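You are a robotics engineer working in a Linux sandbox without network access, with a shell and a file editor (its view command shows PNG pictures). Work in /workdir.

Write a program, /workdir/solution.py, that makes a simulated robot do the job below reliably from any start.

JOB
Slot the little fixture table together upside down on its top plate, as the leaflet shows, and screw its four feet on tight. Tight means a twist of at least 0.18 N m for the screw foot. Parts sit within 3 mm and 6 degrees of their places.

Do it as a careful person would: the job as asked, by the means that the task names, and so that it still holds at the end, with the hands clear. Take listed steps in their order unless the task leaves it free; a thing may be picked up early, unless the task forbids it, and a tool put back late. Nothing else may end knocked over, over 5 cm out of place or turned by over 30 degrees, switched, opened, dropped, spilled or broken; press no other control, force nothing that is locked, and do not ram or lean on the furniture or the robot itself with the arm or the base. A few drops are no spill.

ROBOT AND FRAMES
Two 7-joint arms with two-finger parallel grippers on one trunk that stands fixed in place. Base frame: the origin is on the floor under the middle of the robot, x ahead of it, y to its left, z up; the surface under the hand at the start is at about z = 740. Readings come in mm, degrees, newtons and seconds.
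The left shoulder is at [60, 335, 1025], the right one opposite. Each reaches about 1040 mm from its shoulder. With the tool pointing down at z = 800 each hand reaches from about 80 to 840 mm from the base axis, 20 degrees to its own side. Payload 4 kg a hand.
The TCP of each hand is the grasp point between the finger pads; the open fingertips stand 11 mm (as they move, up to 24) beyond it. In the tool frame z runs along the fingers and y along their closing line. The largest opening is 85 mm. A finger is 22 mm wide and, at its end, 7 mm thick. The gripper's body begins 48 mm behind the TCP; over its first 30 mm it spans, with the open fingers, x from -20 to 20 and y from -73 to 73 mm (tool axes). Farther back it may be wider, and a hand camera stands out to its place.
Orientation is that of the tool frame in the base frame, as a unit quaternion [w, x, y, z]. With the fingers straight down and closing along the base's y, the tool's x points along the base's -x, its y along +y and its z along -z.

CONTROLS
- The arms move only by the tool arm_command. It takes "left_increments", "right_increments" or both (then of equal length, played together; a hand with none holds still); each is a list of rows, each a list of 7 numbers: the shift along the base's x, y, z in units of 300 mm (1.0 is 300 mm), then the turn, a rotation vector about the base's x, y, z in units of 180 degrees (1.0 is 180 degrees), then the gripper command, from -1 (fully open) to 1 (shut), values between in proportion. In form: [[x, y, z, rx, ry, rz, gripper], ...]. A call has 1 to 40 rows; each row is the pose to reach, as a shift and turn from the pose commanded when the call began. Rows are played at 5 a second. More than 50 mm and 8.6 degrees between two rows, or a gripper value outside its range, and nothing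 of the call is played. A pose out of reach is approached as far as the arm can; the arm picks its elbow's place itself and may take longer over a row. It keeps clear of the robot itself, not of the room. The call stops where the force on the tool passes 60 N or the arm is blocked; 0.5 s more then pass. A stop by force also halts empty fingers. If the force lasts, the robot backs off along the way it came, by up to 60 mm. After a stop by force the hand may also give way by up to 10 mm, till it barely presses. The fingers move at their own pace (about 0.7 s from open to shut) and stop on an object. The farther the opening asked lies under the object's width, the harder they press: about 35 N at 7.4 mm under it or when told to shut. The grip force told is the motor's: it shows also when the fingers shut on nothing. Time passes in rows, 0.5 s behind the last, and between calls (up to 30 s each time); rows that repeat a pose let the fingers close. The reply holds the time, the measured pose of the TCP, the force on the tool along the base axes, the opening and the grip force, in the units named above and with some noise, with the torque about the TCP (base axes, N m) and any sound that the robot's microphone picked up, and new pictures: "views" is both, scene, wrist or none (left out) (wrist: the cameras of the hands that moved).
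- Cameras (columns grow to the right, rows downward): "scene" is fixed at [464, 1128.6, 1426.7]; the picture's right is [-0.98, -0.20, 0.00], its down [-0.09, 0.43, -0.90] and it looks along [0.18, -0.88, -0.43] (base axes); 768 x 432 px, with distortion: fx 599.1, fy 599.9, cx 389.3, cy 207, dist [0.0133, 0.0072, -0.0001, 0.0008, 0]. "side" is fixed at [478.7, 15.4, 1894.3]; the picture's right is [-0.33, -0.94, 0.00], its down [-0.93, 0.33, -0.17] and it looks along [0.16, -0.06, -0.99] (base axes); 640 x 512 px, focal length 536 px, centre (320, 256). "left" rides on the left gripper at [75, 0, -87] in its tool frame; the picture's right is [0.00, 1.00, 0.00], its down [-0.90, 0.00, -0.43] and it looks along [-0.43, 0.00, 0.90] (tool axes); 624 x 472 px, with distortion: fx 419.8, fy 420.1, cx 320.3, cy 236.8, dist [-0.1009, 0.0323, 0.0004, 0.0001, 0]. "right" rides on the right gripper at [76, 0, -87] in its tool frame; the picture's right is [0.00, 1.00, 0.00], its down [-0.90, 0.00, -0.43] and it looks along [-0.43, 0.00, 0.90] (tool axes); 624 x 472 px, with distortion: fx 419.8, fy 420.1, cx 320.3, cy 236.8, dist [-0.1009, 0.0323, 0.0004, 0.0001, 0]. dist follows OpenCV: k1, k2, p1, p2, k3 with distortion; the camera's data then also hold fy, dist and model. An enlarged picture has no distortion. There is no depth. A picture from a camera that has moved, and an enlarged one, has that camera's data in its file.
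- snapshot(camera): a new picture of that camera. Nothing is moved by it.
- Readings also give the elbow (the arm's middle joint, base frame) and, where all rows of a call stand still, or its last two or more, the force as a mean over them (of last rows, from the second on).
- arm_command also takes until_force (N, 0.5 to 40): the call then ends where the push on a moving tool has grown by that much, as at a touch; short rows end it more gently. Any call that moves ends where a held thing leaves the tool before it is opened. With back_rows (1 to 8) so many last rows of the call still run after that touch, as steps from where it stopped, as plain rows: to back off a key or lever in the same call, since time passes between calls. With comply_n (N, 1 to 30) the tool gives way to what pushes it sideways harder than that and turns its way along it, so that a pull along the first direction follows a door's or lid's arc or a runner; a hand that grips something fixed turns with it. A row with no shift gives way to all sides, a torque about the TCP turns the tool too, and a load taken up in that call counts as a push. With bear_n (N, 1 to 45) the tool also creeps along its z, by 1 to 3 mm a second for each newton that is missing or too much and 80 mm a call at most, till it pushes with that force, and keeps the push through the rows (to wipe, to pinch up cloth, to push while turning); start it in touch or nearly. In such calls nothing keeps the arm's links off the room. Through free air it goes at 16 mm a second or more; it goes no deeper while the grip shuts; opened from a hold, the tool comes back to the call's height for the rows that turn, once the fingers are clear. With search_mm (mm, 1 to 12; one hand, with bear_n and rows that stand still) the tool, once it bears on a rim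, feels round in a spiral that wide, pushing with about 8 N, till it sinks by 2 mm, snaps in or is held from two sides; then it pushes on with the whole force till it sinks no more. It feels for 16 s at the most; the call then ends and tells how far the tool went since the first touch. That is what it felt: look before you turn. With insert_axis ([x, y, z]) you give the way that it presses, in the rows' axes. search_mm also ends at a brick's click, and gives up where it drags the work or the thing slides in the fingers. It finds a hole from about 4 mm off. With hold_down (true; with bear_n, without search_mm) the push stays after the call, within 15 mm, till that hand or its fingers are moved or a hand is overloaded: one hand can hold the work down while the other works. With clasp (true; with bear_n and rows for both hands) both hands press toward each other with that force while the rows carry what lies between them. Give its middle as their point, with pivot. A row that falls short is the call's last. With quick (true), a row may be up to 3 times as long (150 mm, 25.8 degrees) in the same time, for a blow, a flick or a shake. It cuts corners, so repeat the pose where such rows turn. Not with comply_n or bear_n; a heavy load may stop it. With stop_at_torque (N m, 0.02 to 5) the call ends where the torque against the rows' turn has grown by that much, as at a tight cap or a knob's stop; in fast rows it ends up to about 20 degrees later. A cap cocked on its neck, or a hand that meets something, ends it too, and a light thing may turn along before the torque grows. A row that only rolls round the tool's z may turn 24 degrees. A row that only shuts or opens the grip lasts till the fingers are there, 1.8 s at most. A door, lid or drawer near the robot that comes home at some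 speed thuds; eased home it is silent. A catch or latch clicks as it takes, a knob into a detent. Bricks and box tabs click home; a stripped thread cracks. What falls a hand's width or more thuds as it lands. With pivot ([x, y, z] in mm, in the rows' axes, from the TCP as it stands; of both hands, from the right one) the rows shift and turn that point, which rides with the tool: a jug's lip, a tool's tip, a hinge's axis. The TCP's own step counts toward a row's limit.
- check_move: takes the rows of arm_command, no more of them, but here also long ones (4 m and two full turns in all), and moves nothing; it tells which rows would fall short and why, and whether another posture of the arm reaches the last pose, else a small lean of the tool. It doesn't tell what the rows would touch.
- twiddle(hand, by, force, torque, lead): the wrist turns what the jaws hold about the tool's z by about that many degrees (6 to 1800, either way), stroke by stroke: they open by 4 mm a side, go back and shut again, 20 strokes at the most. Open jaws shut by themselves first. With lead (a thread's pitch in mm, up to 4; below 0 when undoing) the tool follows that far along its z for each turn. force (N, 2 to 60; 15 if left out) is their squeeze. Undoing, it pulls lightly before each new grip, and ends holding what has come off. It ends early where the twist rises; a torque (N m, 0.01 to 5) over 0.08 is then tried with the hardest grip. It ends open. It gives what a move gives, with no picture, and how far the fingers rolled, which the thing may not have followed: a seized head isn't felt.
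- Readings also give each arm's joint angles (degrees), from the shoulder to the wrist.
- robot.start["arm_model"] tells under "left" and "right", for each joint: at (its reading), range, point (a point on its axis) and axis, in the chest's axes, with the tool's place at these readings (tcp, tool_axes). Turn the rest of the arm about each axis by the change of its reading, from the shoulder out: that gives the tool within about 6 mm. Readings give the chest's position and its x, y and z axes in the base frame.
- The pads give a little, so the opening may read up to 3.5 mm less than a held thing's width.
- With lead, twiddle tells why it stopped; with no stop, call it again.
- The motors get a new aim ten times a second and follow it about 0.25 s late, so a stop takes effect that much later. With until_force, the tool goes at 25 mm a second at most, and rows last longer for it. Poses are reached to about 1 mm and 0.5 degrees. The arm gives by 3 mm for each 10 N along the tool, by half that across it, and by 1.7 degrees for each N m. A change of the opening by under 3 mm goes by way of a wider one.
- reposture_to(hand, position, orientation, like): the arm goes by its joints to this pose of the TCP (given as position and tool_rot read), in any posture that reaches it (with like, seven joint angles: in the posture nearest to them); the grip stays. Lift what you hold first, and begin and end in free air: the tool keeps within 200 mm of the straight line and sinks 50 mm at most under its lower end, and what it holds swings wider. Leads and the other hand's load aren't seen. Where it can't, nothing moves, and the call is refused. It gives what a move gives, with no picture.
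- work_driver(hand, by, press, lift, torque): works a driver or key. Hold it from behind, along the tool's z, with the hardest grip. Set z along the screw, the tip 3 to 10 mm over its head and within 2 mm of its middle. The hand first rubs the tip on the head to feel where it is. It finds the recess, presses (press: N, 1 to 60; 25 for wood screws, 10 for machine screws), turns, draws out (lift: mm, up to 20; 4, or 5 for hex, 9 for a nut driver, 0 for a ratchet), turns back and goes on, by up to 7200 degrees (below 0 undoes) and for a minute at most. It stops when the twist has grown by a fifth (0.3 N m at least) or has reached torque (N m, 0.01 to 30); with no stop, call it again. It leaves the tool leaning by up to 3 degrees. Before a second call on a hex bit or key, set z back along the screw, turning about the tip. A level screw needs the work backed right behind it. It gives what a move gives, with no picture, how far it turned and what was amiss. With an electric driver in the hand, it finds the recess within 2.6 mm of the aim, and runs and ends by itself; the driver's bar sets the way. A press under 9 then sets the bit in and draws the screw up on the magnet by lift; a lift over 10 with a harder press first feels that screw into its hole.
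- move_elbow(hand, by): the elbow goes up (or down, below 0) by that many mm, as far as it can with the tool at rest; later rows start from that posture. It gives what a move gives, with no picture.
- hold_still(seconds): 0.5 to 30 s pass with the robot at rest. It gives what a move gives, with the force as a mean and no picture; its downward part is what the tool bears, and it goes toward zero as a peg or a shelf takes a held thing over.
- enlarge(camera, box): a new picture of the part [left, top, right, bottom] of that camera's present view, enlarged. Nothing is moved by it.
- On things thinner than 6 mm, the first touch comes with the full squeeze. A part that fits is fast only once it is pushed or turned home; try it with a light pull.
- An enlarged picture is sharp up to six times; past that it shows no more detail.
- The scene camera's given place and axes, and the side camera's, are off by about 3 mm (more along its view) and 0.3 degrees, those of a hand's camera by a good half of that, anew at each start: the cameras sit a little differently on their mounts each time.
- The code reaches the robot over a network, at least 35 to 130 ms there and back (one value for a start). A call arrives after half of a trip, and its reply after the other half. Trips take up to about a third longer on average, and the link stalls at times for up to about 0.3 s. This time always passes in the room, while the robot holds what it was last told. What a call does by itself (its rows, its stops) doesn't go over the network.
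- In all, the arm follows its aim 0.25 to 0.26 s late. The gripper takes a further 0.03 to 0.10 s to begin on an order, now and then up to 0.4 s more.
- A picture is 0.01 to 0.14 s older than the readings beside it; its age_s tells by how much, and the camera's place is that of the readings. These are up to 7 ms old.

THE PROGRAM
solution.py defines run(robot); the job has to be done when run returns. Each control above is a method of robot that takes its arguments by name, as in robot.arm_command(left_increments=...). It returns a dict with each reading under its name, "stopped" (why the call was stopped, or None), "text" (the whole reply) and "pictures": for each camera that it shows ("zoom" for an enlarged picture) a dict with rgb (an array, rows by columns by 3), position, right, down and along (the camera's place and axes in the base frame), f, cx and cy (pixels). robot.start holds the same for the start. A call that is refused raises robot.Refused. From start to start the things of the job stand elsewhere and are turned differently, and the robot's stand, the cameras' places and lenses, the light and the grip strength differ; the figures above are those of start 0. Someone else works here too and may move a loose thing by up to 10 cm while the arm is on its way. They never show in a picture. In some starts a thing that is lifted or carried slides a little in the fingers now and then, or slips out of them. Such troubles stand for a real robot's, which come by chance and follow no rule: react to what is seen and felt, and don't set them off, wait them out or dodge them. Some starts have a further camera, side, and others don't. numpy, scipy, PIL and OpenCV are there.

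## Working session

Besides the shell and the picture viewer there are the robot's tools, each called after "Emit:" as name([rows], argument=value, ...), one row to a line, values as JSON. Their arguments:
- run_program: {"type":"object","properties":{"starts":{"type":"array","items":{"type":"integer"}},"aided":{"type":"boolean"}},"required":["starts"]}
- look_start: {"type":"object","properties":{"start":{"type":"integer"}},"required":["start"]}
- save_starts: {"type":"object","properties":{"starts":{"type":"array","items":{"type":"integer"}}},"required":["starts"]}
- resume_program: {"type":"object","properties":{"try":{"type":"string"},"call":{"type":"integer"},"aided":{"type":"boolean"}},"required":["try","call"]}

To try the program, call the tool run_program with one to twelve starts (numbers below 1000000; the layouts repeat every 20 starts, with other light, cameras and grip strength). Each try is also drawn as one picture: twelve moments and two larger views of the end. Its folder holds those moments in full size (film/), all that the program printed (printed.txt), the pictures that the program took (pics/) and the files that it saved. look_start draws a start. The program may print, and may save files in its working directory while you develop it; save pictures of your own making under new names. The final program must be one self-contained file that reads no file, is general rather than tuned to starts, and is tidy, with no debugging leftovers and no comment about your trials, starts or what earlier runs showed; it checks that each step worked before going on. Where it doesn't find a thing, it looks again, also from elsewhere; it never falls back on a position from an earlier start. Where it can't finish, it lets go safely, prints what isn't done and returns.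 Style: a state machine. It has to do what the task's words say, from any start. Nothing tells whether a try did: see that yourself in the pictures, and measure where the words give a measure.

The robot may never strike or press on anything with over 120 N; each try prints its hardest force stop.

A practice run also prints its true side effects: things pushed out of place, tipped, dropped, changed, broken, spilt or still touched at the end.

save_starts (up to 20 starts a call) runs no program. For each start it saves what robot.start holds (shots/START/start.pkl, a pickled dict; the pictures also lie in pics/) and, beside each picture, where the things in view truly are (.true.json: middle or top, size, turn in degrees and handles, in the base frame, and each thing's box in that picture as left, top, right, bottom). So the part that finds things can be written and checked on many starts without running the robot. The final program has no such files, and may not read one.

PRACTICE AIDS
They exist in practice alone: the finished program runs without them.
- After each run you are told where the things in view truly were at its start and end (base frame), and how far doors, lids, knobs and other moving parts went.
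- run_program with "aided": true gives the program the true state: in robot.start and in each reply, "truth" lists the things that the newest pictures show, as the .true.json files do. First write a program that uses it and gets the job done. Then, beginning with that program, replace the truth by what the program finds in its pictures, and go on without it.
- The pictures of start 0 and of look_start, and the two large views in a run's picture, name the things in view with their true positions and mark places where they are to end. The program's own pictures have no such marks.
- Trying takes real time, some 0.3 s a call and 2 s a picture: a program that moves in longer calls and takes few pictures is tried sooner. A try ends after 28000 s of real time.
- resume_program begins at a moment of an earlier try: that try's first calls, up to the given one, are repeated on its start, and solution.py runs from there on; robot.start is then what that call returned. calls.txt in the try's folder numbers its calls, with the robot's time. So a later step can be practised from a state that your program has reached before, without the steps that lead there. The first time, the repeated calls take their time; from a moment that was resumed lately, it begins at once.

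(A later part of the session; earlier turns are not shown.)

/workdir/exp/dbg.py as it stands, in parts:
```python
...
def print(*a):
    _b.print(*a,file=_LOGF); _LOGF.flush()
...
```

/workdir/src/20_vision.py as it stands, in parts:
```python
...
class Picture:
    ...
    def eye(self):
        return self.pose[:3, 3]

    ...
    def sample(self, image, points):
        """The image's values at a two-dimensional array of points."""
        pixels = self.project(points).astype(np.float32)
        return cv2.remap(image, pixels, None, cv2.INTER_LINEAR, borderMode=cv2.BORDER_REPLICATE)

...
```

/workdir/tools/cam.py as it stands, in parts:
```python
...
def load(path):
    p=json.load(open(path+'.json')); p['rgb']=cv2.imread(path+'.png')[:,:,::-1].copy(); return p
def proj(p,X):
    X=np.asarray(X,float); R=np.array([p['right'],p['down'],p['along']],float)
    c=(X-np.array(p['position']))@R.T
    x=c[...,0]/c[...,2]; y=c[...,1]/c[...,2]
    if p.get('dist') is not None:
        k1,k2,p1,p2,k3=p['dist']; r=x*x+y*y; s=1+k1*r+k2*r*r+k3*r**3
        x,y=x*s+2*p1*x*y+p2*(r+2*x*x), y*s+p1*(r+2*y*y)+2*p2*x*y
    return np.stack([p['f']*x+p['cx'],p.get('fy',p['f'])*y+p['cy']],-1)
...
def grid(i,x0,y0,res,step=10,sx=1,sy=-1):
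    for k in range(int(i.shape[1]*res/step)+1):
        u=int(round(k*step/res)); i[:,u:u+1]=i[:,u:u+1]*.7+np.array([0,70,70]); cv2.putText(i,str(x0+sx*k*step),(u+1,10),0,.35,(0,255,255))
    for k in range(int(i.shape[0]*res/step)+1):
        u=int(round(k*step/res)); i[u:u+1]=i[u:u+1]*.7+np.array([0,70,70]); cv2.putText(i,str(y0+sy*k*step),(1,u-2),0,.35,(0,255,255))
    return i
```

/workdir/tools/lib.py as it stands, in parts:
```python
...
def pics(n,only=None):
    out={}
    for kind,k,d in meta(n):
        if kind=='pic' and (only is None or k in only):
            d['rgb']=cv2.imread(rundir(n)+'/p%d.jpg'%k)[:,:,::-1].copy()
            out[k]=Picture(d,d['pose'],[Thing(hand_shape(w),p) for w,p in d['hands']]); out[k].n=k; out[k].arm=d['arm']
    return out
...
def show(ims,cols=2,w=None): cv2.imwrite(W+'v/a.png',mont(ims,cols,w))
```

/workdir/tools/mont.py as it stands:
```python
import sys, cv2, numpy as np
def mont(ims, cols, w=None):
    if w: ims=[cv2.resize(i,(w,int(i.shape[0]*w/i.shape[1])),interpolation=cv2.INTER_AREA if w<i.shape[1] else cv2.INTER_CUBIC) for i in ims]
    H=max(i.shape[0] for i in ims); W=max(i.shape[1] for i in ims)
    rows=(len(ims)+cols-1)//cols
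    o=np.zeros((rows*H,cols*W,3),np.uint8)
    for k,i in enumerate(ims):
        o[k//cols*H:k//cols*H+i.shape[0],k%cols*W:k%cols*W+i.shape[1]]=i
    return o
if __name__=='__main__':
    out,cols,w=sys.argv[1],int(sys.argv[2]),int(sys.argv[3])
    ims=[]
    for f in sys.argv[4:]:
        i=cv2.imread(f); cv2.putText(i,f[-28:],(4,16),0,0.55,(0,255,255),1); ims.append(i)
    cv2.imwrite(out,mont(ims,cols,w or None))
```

Emit:
run_program(starts=[20,21,26,31])

```text
start 20: the program ran to its end; ended at 34 s after 26 calls; force stops 0; side effects: none; picture: runs/019_start20/film.png
truly, at the start (base frame, mm): long rib middle [680.0, 200.0, 775.0], turned 0.0 degrees; long rib middle [680.0, 165.0, 775.0], turned 0.0 degrees; long rib middle [680.0, 130.0, 775.0], turned 0.0 degrees; long rib middle [680.0, 96.0, 775.0], turned 0.0 degrees; cross rib middle [635.0, -315.0, 774.0], turned 0.0 degrees; cross rib middle [635.0, -350.0, 774.0], turned 0.0 degrees; cross rib middle [635.0, -385.0, 774.0], turned 0.0 degrees; cross rib middle [635.0, -420.0, 774.0], turned 0.0 degrees; cross rib middle [635.0, -455.0, 774.0], turned 0.0 degrees; stub leg middle [907.0, 209.0, 789.0], turned -133.0 degrees; stub leg middle [745.0, 6.0, 761.0], turned -173.0 degrees; stub leg middle [793.0, 75.0, 790.0], turned 91.0 degrees; stub leg middle [726.0, 348.0, 789.0], turned 8.0 degrees; tie bar middle [773.0, -385.0, 762.0], turned -90.0 degrees; tie bar middle [827.0, -385.0, 762.0], turned -90.0 degrees; screw foot middle [606.0, -593.0, 749.0], turned 87.0 degrees
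truly, at the end (base frame, mm): long rib middle [680.0, 200.0, 775.0], turned 0.0 degrees; long rib middle [680.0, 165.0, 775.0], turned 0.0 degrees; long rib middle [680.0, 130.0, 775.0], turned 0.0 degrees; long rib middle [680.0, 96.0, 775.0], turned 0.0 degrees; cross rib middle [635.0, -315.0, 774.0], turned 0.0 degrees; cross rib middle [635.0, -350.0, 774.0], turned 0.0 degrees; cross rib middle [635.0, -385.0, 774.0], turned 0.0 degrees; cross rib middle [635.0, -420.0, 774.0], turned 0.0 degrees; cross rib middle [635.0, -455.0, 774.0], turned 0.0 degrees; stub leg middle [907.0, 209.0, 789.0], turned -133.0 degrees; stub leg middle [745.0, 6.0, 761.0], turned -173.0 degrees; stub leg middle [793.0, 75.0, 790.0], turned 91.0 degrees; stub leg middle [726.0, 348.0, 789.0], turned 8.0 degrees; tie bar middle [773.0, -385.0, 762.0], turned -90.0 degrees; tie bar middle [827.0, -385.0, 762.0], turned -90.0 degrees; screw foot middle [606.0, -593.0, 749.0], turned 87.0 degrees

start 21: the program ran to its end; ended at 32 s after 26 calls; force stops 0; side effects: none; picture: runs/019_start21/film.png
truly, at the start (base frame, mm): long rib middle [672.0, 396.0, 775.0], turned 2.0 degrees; long rib middle [673.0, 361.0, 775.0], turned 2.0 degrees; long rib middle [675.0, 326.0, 775.0], turned 2.0 degrees; long rib middle [676.0, 291.0, 775.0], turned 2.0 degrees; cross rib middle [635.0, -165.0, 774.0], turned 0.0 degrees; cross rib middle [635.0, -200.0, 774.0], turned 0.0 degrees; cross rib middle [635.0, -235.0, 774.0], turned 0.0 degrees; cross rib middle [635.0, -270.0, 774.0], turned 0.0 degrees; cross rib middle [635.0, -305.0, 774.0], turned 0.0 degrees; stub leg middle [563.0, 195.0, 789.0], turned -148.0 degrees; stub leg middle [751.0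, 177.0, 761.0], turned -5.0 degrees; stub leg middle [496.0, 458.0, 789.0], turned 146.0 degrees; stub leg middle [595.0, 436.0, 801.0], turned 15.0 degrees; tie bar middle [773.0, -235.0, 762.0], turned -90.0 degrees; tie bar middle [827.0, -235.0, 762.0], turned -90.0 degrees; screw foot middle [502.0, -368.0, 749.0], turned 73.0 degrees
truly, at the end (base frame, mm): long rib middle [672.0, 396.0, 775.0], turned 2.0 degrees; long rib middle [673.0, 361.0, 775.0], turned 2.0 degrees; long rib middle [675.0, 326.0, 775.0], turned 2.0 degrees; long rib middle [676.0, 291.0, 775.0], turned 2.0 degrees; cross rib middle [635.0, -165.0, 774.0], turned 0.0 degrees; cross rib middle [635.0, -200.0, 774.0], turned 0.0 degrees; cross rib middle [635.0, -235.0, 774.0], turned 0.0 degrees; cross rib middle [635.0, -270.0, 774.0], turned 0.0 degrees; cross rib middle [635.0, -305.0, 774.0], turned 0.0 degrees; stub leg middle [563.0, 195.0, 789.0], turned -148.0 degrees; stub leg middle [751.0, 177.0, 761.0], turned -5.0 degrees; stub leg middle [496.0, 458.0, 789.0], turned 146.0 degrees; stub leg middle [595.0, 436.0, 801.0], turned 15.0 degrees; tie bar middle [773.0, -235.0, 762.0], turned -90.0 degrees; tie bar middle [827.0, -235.0, 762.0], turned -90.0 degrees; screw foot middle [502.0, -368.0, 749.0], turned 73.0 degrees

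start 26: the program ran to its end; ended at 32 s after 26 calls; force stops 0; side effects: none; picture: runs/019_start26/film.png
truly, at the start (base frame, mm): long rib middle [741.0, 417.0, 775.0], turned 1.0 degrees; long rib middle [741.0, 382.0, 775.0], turned 1.0 degrees; long rib middle [742.0, 347.0, 775.0], turned 1.0 degrees; long rib middle [743.0, 312.0, 775.0], turned 1.0 degrees; cross rib middle [685.0, -115.0, 774.0], turned 0.0 degrees; cross rib middle [685.0, -150.0, 774.0], turned 0.0 degrees; cross rib middle [685.0, -185.0, 774.0], turned 0.0 degrees; cross rib middle [685.0, -220.0, 774.0], turned 0.0 degrees; cross rib middle [685.0, -255.0, 774.0], turned 0.0 degrees; stub leg middle [590.0, 515.0, 801.0], turned 34.0 degrees; stub leg middle [863.0, 568.0, 789.0], turned -59.0 degrees; stub leg middle [720.0, 516.0, 801.0], turned 135.0 degrees; stub leg middle [731.0, 238.0, 795.0], turned 55.0 degrees; tie bar middle [823.0, -185.0, 762.0], turned -90.0 degrees; tie bar middle [877.0, -185.0, 762.0], turned -90.0 degrees; screw foot middle [771.0, -55.0, 755.0], turned -114.0 degrees
truly, at the end (base frame, mm): long rib middle [741.0, 417.0, 775.0], turned 1.0 degrees; long rib middle [741.0, 382.0, 775.0], turned 1.0 degrees; long rib middle [742.0, 347.0, 775.0], turned 1.0 degrees; long rib middle [743.0, 312.0, 775.0], turned 1.0 degrees; cross rib middle [685.0, -115.0, 774.0], turned 0.0 degrees; cross rib middle [685.0, -150.0, 774.0], turned 0.0 degrees; cross rib middle [685.0, -185.0, 774.0], turned 0.0 degrees; cross rib middle [685.0, -220.0, 774.0], turned 0.0 degrees; cross rib middle [685.0, -255.0, 774.0], turned 0.0 degrees; stub leg middle [590.0, 515.0, 801.0], turned 34.0 degrees; stub leg middle [863.0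, 568.0, 789.0], turned -59.0 degrees; stub leg middle [720.0, 516.0, 801.0], turned 135.0 degrees; stub leg middle [731.0, 238.0, 795.0], turned 55.0 degrees; tie bar middle [823.0, -185.0, 762.0], turned -90.0 degrees; tie bar middle [877.0, -185.0, 762.0], turned -90.0 degrees; screw foot middle [771.0, -55.0, 755.0], turned -114.0 degrees

start 31: the program ran to its end; ended at 33 s after 26 calls; force stops 0; side effects: none; picture: runs/019_start31/film.png
truly, at the start (base frame, mm): long rib middle [680.0, 250.0, 775.0], turned 0.0 degrees; long rib middle [680.0, 215.0, 775.0], turned 0.0 degrees; long rib middle [680.0, 180.0, 775.0], turned 0.0 degrees; long rib middle [680.0, 145.0, 775.0], turned 0.0 degrees; cross rib middle [649.0, -268.0, 774.0], turned -3.0 degrees; cross rib middle [647.0, -303.0, 774.0], turned -3.0 degrees; cross rib middle [645.0, -338.0, 774.0], turned -3.0 degrees; cross rib middle [643.0, -373.0, 774.0], turned -3.0 degrees; cross rib middle [640.0, -408.0, 774.0], turned -3.0 degrees; stub leg middle [631.0, 386.0, 789.0], turned 101.0 degrees; stub leg middle [717.0, 18.0, 795.0], turned 173.0 degrees; stub leg middle [866.0, 4.0, 755.0], turned -117.0 degrees; stub leg middle [860.0, 61.0, 755.0], turned -151.0 degrees; tie bar middle [782.0, -346.0, 762.0], turned -93.0 degrees; tie bar middle [836.0, -349.0, 762.0], turned -93.0 degrees; screw foot middle [519.0, -468.0, 752.0], turned 26.0 degrees
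truly, at the end (base frame, mm): long rib middle [680.0, 250.0, 775.0], turned 0.0 degrees; long rib middle [680.0, 215.0, 775.0], turned 0.0 degrees; long rib middle [680.0, 180.0, 775.0], turned 0.0 degrees; long rib middle [680.0, 145.0, 775.0], turned 0.0 degrees; cross rib middle [649.0, -268.0, 774.0], turned -3.0 degrees; cross rib middle [647.0, -303.0, 774.0], turned -3.0 degrees; cross rib middle [645.0, -338.0, 774.0], turned -3.0 degrees; cross rib middle [643.0, -373.0, 774.0], turned -3.0 degrees; cross rib middle [640.0, -408.0, 774.0], turned -3.0 degrees; stub leg middle [631.0, 386.0, 789.0], turned 101.0 degrees; stub leg middle [717.0, 18.0, 795.0], turned 173.0 degrees; stub leg middle [866.0, 4.0, 755.0], turned -117.0 degrees; stub leg middle [860.0, 61.0, 755.0], turned -151.0 degrees; tie bar middle [782.0, -346.0, 762.0], turned -93.0 degrees; tie bar middle [836.0, -349.0, 762.0], turned -93.0 degrees; screw foot middle [519.0, -468.0, 752.0], turned 26.0 degrees
```

```bash
cd /workdir; for r in $(tools/last 4); do head -1 $r/log.txt; done; cat $(tools/last)/log.txt | grep -v picture | cut -c1-90; R=$(tools/last 4|head -1); python3 tools/mont.py v/a.png 4 480 $(ls -v $R/p*.jpg)
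```

```text
1797950288.805721
1797950288.8011389
1797950288.736956
1797950289.0174558
1797950289.0174558
   #3 l t6/6 n=27 [519.6, 561.2, 1070.3] F [-0.1, 0.1, 0.4] T [0.02, 0.02, -0.03] w 85.4 0
        off [-0.9   0.9  -0.04  0.11  0.19  0.02]
[536.65  60.8   16.39] [-18.   16.2  20.5  87.1 -19.5  62.8  43.7]
   #5 l t8/8 n=6 [517.8, 338.5, 1070.4] F [-0.1, -0.1, 0.4] T [-0.01, -0.01, 0.0] w 85.4 0
        off [-2.7  -1.8   0.06  0.11  0.08  0.02]
[487.23  59.11 -21.92] [ 8.3  6.5 11.1 98.7 -2.4 55.1  3.5]
   #7 l t10/11 n=7 [520.6, 99.9, 1068.7] F [0.2, 0.4, -0.4] T [-0.02, 0.0, 0.01] w 85.4 0.
        off [ 0.1  -0.4  -1.64  0.11  0.08  0.02]
[540.92  68.47 -56.14] [ 36.2  16.    4.5  86.7  10.6  60.7 -35.9]
   #9 l t12/13 n=5 [637.2, 99.1, 1003.4] F [-0.1, -0.7, 0.6] T [0.02, -0.01, 0.0] w 85.4 0
        off [-1.14 -1.2  -2.39  0.02  0.18  0.26]
[472.04  45.68 -93.17] [ 49.3  25.   23.3 102.5  39.7  19.  -65.4]
   #11 l t14/15 n=7 [637.4, 342.0, 1005.5] F [0.7, 1.2, 0.6] T [-0.03, 0.02, 0.01] w 85.4 
        off [-0.94  1.7  -0.29 -0.   -0.03  0.  ]
[409.42  21.74 -73.84] [-13.   17.2 -13.6 113.5  31.8   5.4 -28.8]
   #13 l t17/17 n=6 [638.5, 560.8, 1006.5] F [0.2, 0.4, 0.3] T [0.02, -0.02, -0.01] w 85.4
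        off [ 0.16  0.5   0.71 -0.   -0.03  0.  ]
[467.14  14.69  29.23] [-69.5  36.6 -57.5 100.1  32.8  17.9   1.9]
   #15 r t23/21 n=27 [522.7, -559.9, 1070.3] F [0.0, -0.9, 0.0] T [0.06, -0.01, 0.01] w 85
        off [ 0.9   0.25 -0.78  0.11 -0.04  0.02]
[541.42  61.17  16.2 ] [-56.8  19.4 -33.5  85.4   1.9  60.1  25.8]
   #17 r t25/23 n=6 [524.4, -340.7, 1072.8] F [0.4, -0.2, -0.2] T [-0.03, 0.02, -0.01] w 8
        off [ 2.6  -0.55  1.72 -0.13 -0.04  0.09]
[492.1   59.34 -21.54] [-34.1  10.3 -38.3  96.2   8.8  55.8  -6.3]
   #19 r t27/25 n=7 [522.0, -100.5, 1068.9] F [0.3, 0.0, -0.1] T [0.05, 0.02, -0.01] w 85.
        off [ 0.2  -0.35 -2.18 -0.02 -0.04  0.11]
[544.94  68.6  -55.31] [  4.4  20.7 -40.5  85.6  29.2  65.2 -50.5]
   #21 r t29/27 n=5 [640.6, -99.7, 1005.8] F [0.0, 0.2, 0.4] T [0.03, 0.04, -0.02] w 85.1 
        off [ 1.39  0.45 -1.21  0.   -0.03  0.  ]
[476.36  45.41 -92.09] [ 22.7  25.2 -13.5 101.   66.9  30.9 -85.7]
   #23 r t31/30 n=7 [638.3, -342.9, 1007.9] F [0.3, -0.5, 0.0] T [-0.02, 0.04, -0.02] w 85
        off [-0.91 -2.75  0.89  0.11 -0.13  0.04]
[414.88  21.72 -72.16] [-21.7  18.4 -24.5 113.   53.9   8.1 -49.5]
   #25 r t33/31 n=6 [639.2, -560.6, 1005.4] F [-0.6, 0.1, 0.3] T [0.0, 0.0, -0.03] w 85.1 
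        off [-0.01 -0.45 -1.61  0.   -0.13  0.  ]
[472.33  15.2   28.46] [-72.1  40.1 -63.9 100.3  47.5  20.6 -10.5]
```

View /workdir/v/a.png

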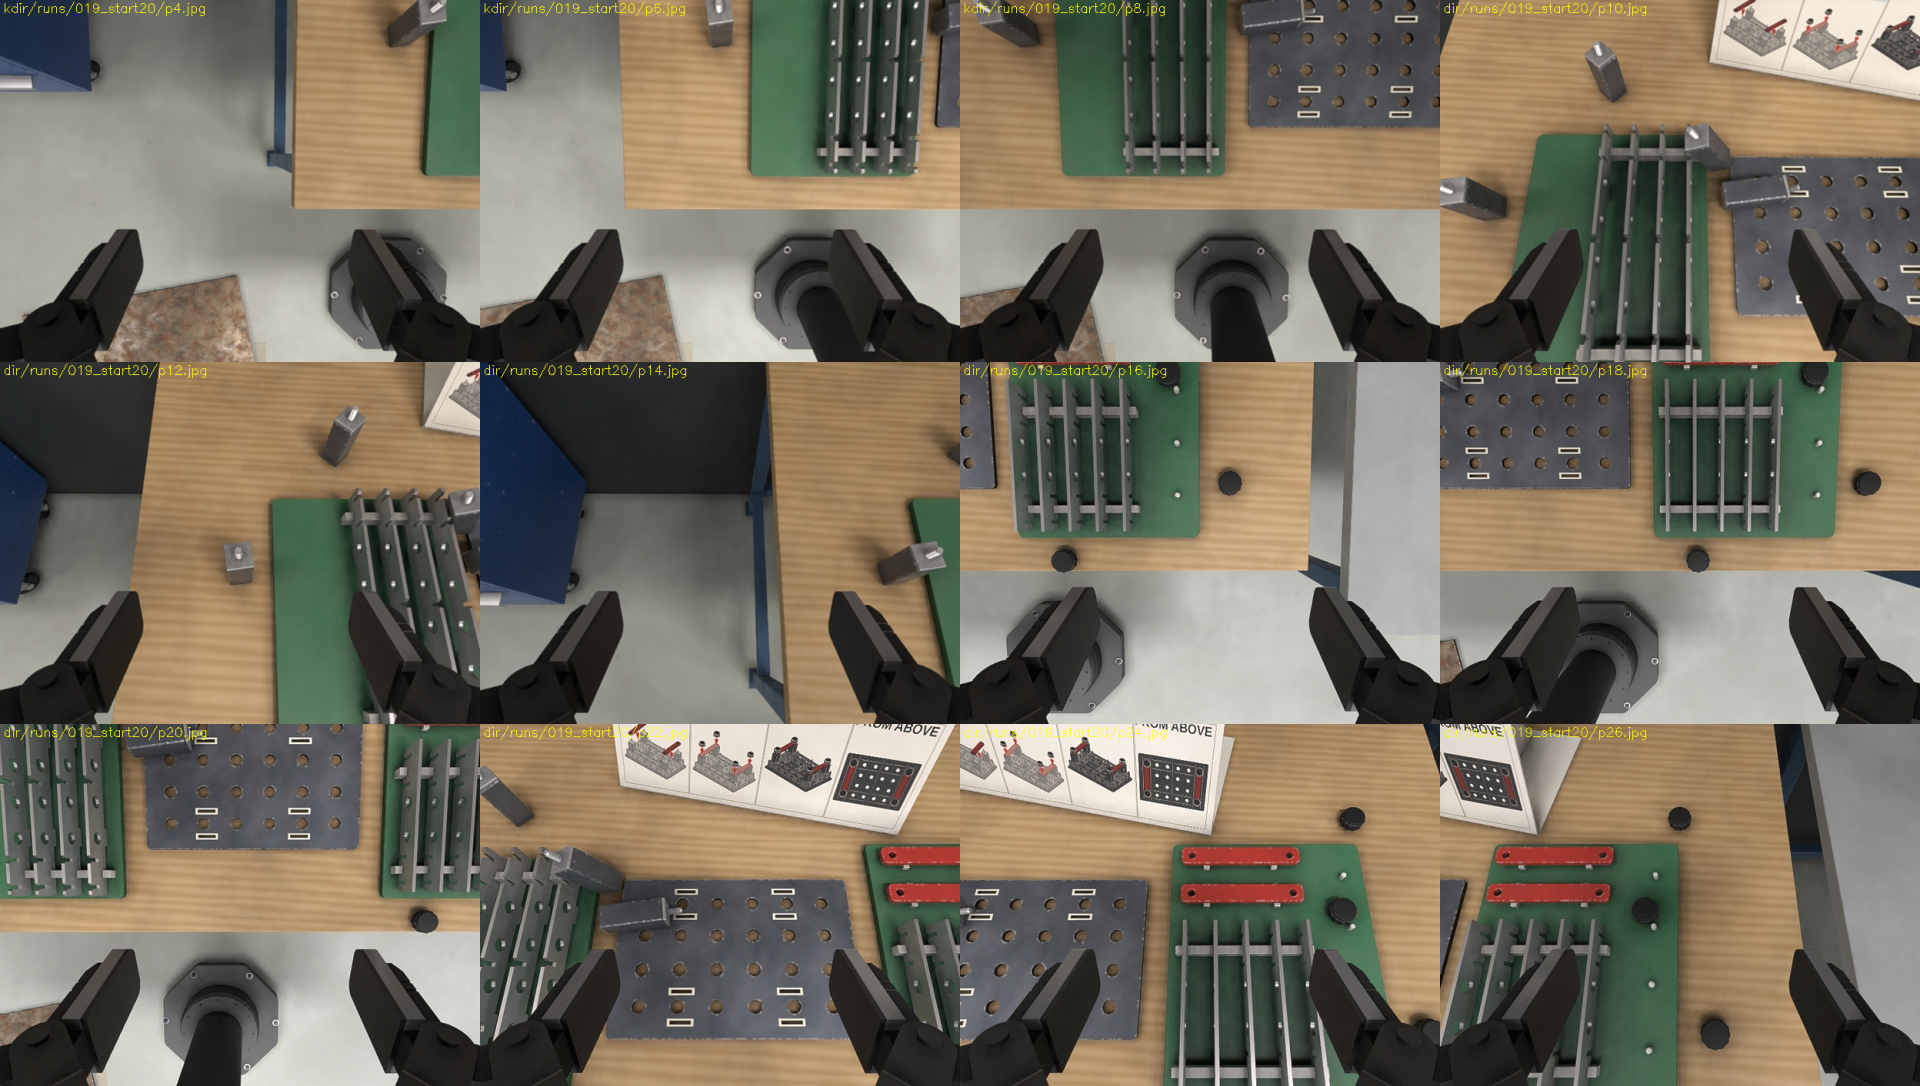

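```bash
cd /workdir; sed -i "s|^def rundir.*|def rundir(n): return glob.glob(W+'runs/%03d_*'%n)[0] if isinstance(n,int) else W+'runs/%03d_start%d'%n if isinstance(n,tuple) else n|" tools/lib.py; python3 - <<'E'
exec(open('tools/lib.py').read())
import cam
a=cam.load('shots/0/pics/000_side'); b=cam.load('shots/0/pics/000_scene')
for u,v in (((229,150),(262,258)),((198,21),(191,137)),((424,-3),(296,93))):
    r=optimize.least_squares(lambda X:np.r_[cam.proj(a,X)-u,cam.proj(b,X)-v],[900,0,800]); print(r.x,r.fun)
def plane(p,o,u,v,w,h,res):
    A,B=np.meshgrid(np.arange(int(w/res))*res,np.arange(int(h/res))*res)
    return p.sample(p.rgb,np.array(o,float)+A[...,None]*np.array(u,float)+B[...,None]*np.array(v,float))[:,:,::-1].copy()
P=pics(17); print([(k,p.arm[0],p.eye.round().tolist()) for k,p in P.items() if 146<k<200])
Q=pics((19,20))
ims=[cam.grid(plane(Q[24],[880,-260,752],[0,-1,0],[-1,0,0],320,380,.6),-260,880,.6,20,-1,-1),cam.grid(plane(Q[18],[880,-260,752],[0,-1,0],[-1,0,0],320,380,.6),-260,880,.6,20,-1,-1),cam.grid(plane(Q[8],[880,340,752],[0,-1,0],[-1,0,0],320,380,.6),340,880,.6,20,-1,-1),P[193].rgb[:,:,::-1],P[195].rgb[:,:,::-1],P[153].rgb[:,:,::-1] if 153 in P else P[152].rgb[:,:,::-1]]
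show(ims,3)
E
```

```text
[960.68  63.87 749.74] [-0.69 -1.25  1.34  0.51]
[1105.57   31.7  1007.68] [-1.07 -1.61  2.06  1.17]
[1017.33 -375.8  1000.44] [-0.5  -0.86  1.37  0.59]
[(150, 'l', [548.0, 590.0, 1029.0]), (152, 'l', [612.0, 698.0, 997.0]), (161, 'r', [476.0, -138.0, 912.0]), (163, 'l', [747.0, -24.0, 942.0]), (166, 'r', [476.0, -139.0, 911.0]), (172, 'l', [643.0, 546.0, 1030.0]), (174, 'l', [642.0, 672.0, 997.0]), (183, 'r', [382.0, -119.0, 983.0]), (185, 'l', [615.0, -26.0, 945.0]), (187, 'r', [382.0, -119.0, 983.0]), (193, 'r', [768.0, -117.0, 997.0]), (195, 'r', [768.0, -42.0, 953.0])]
```

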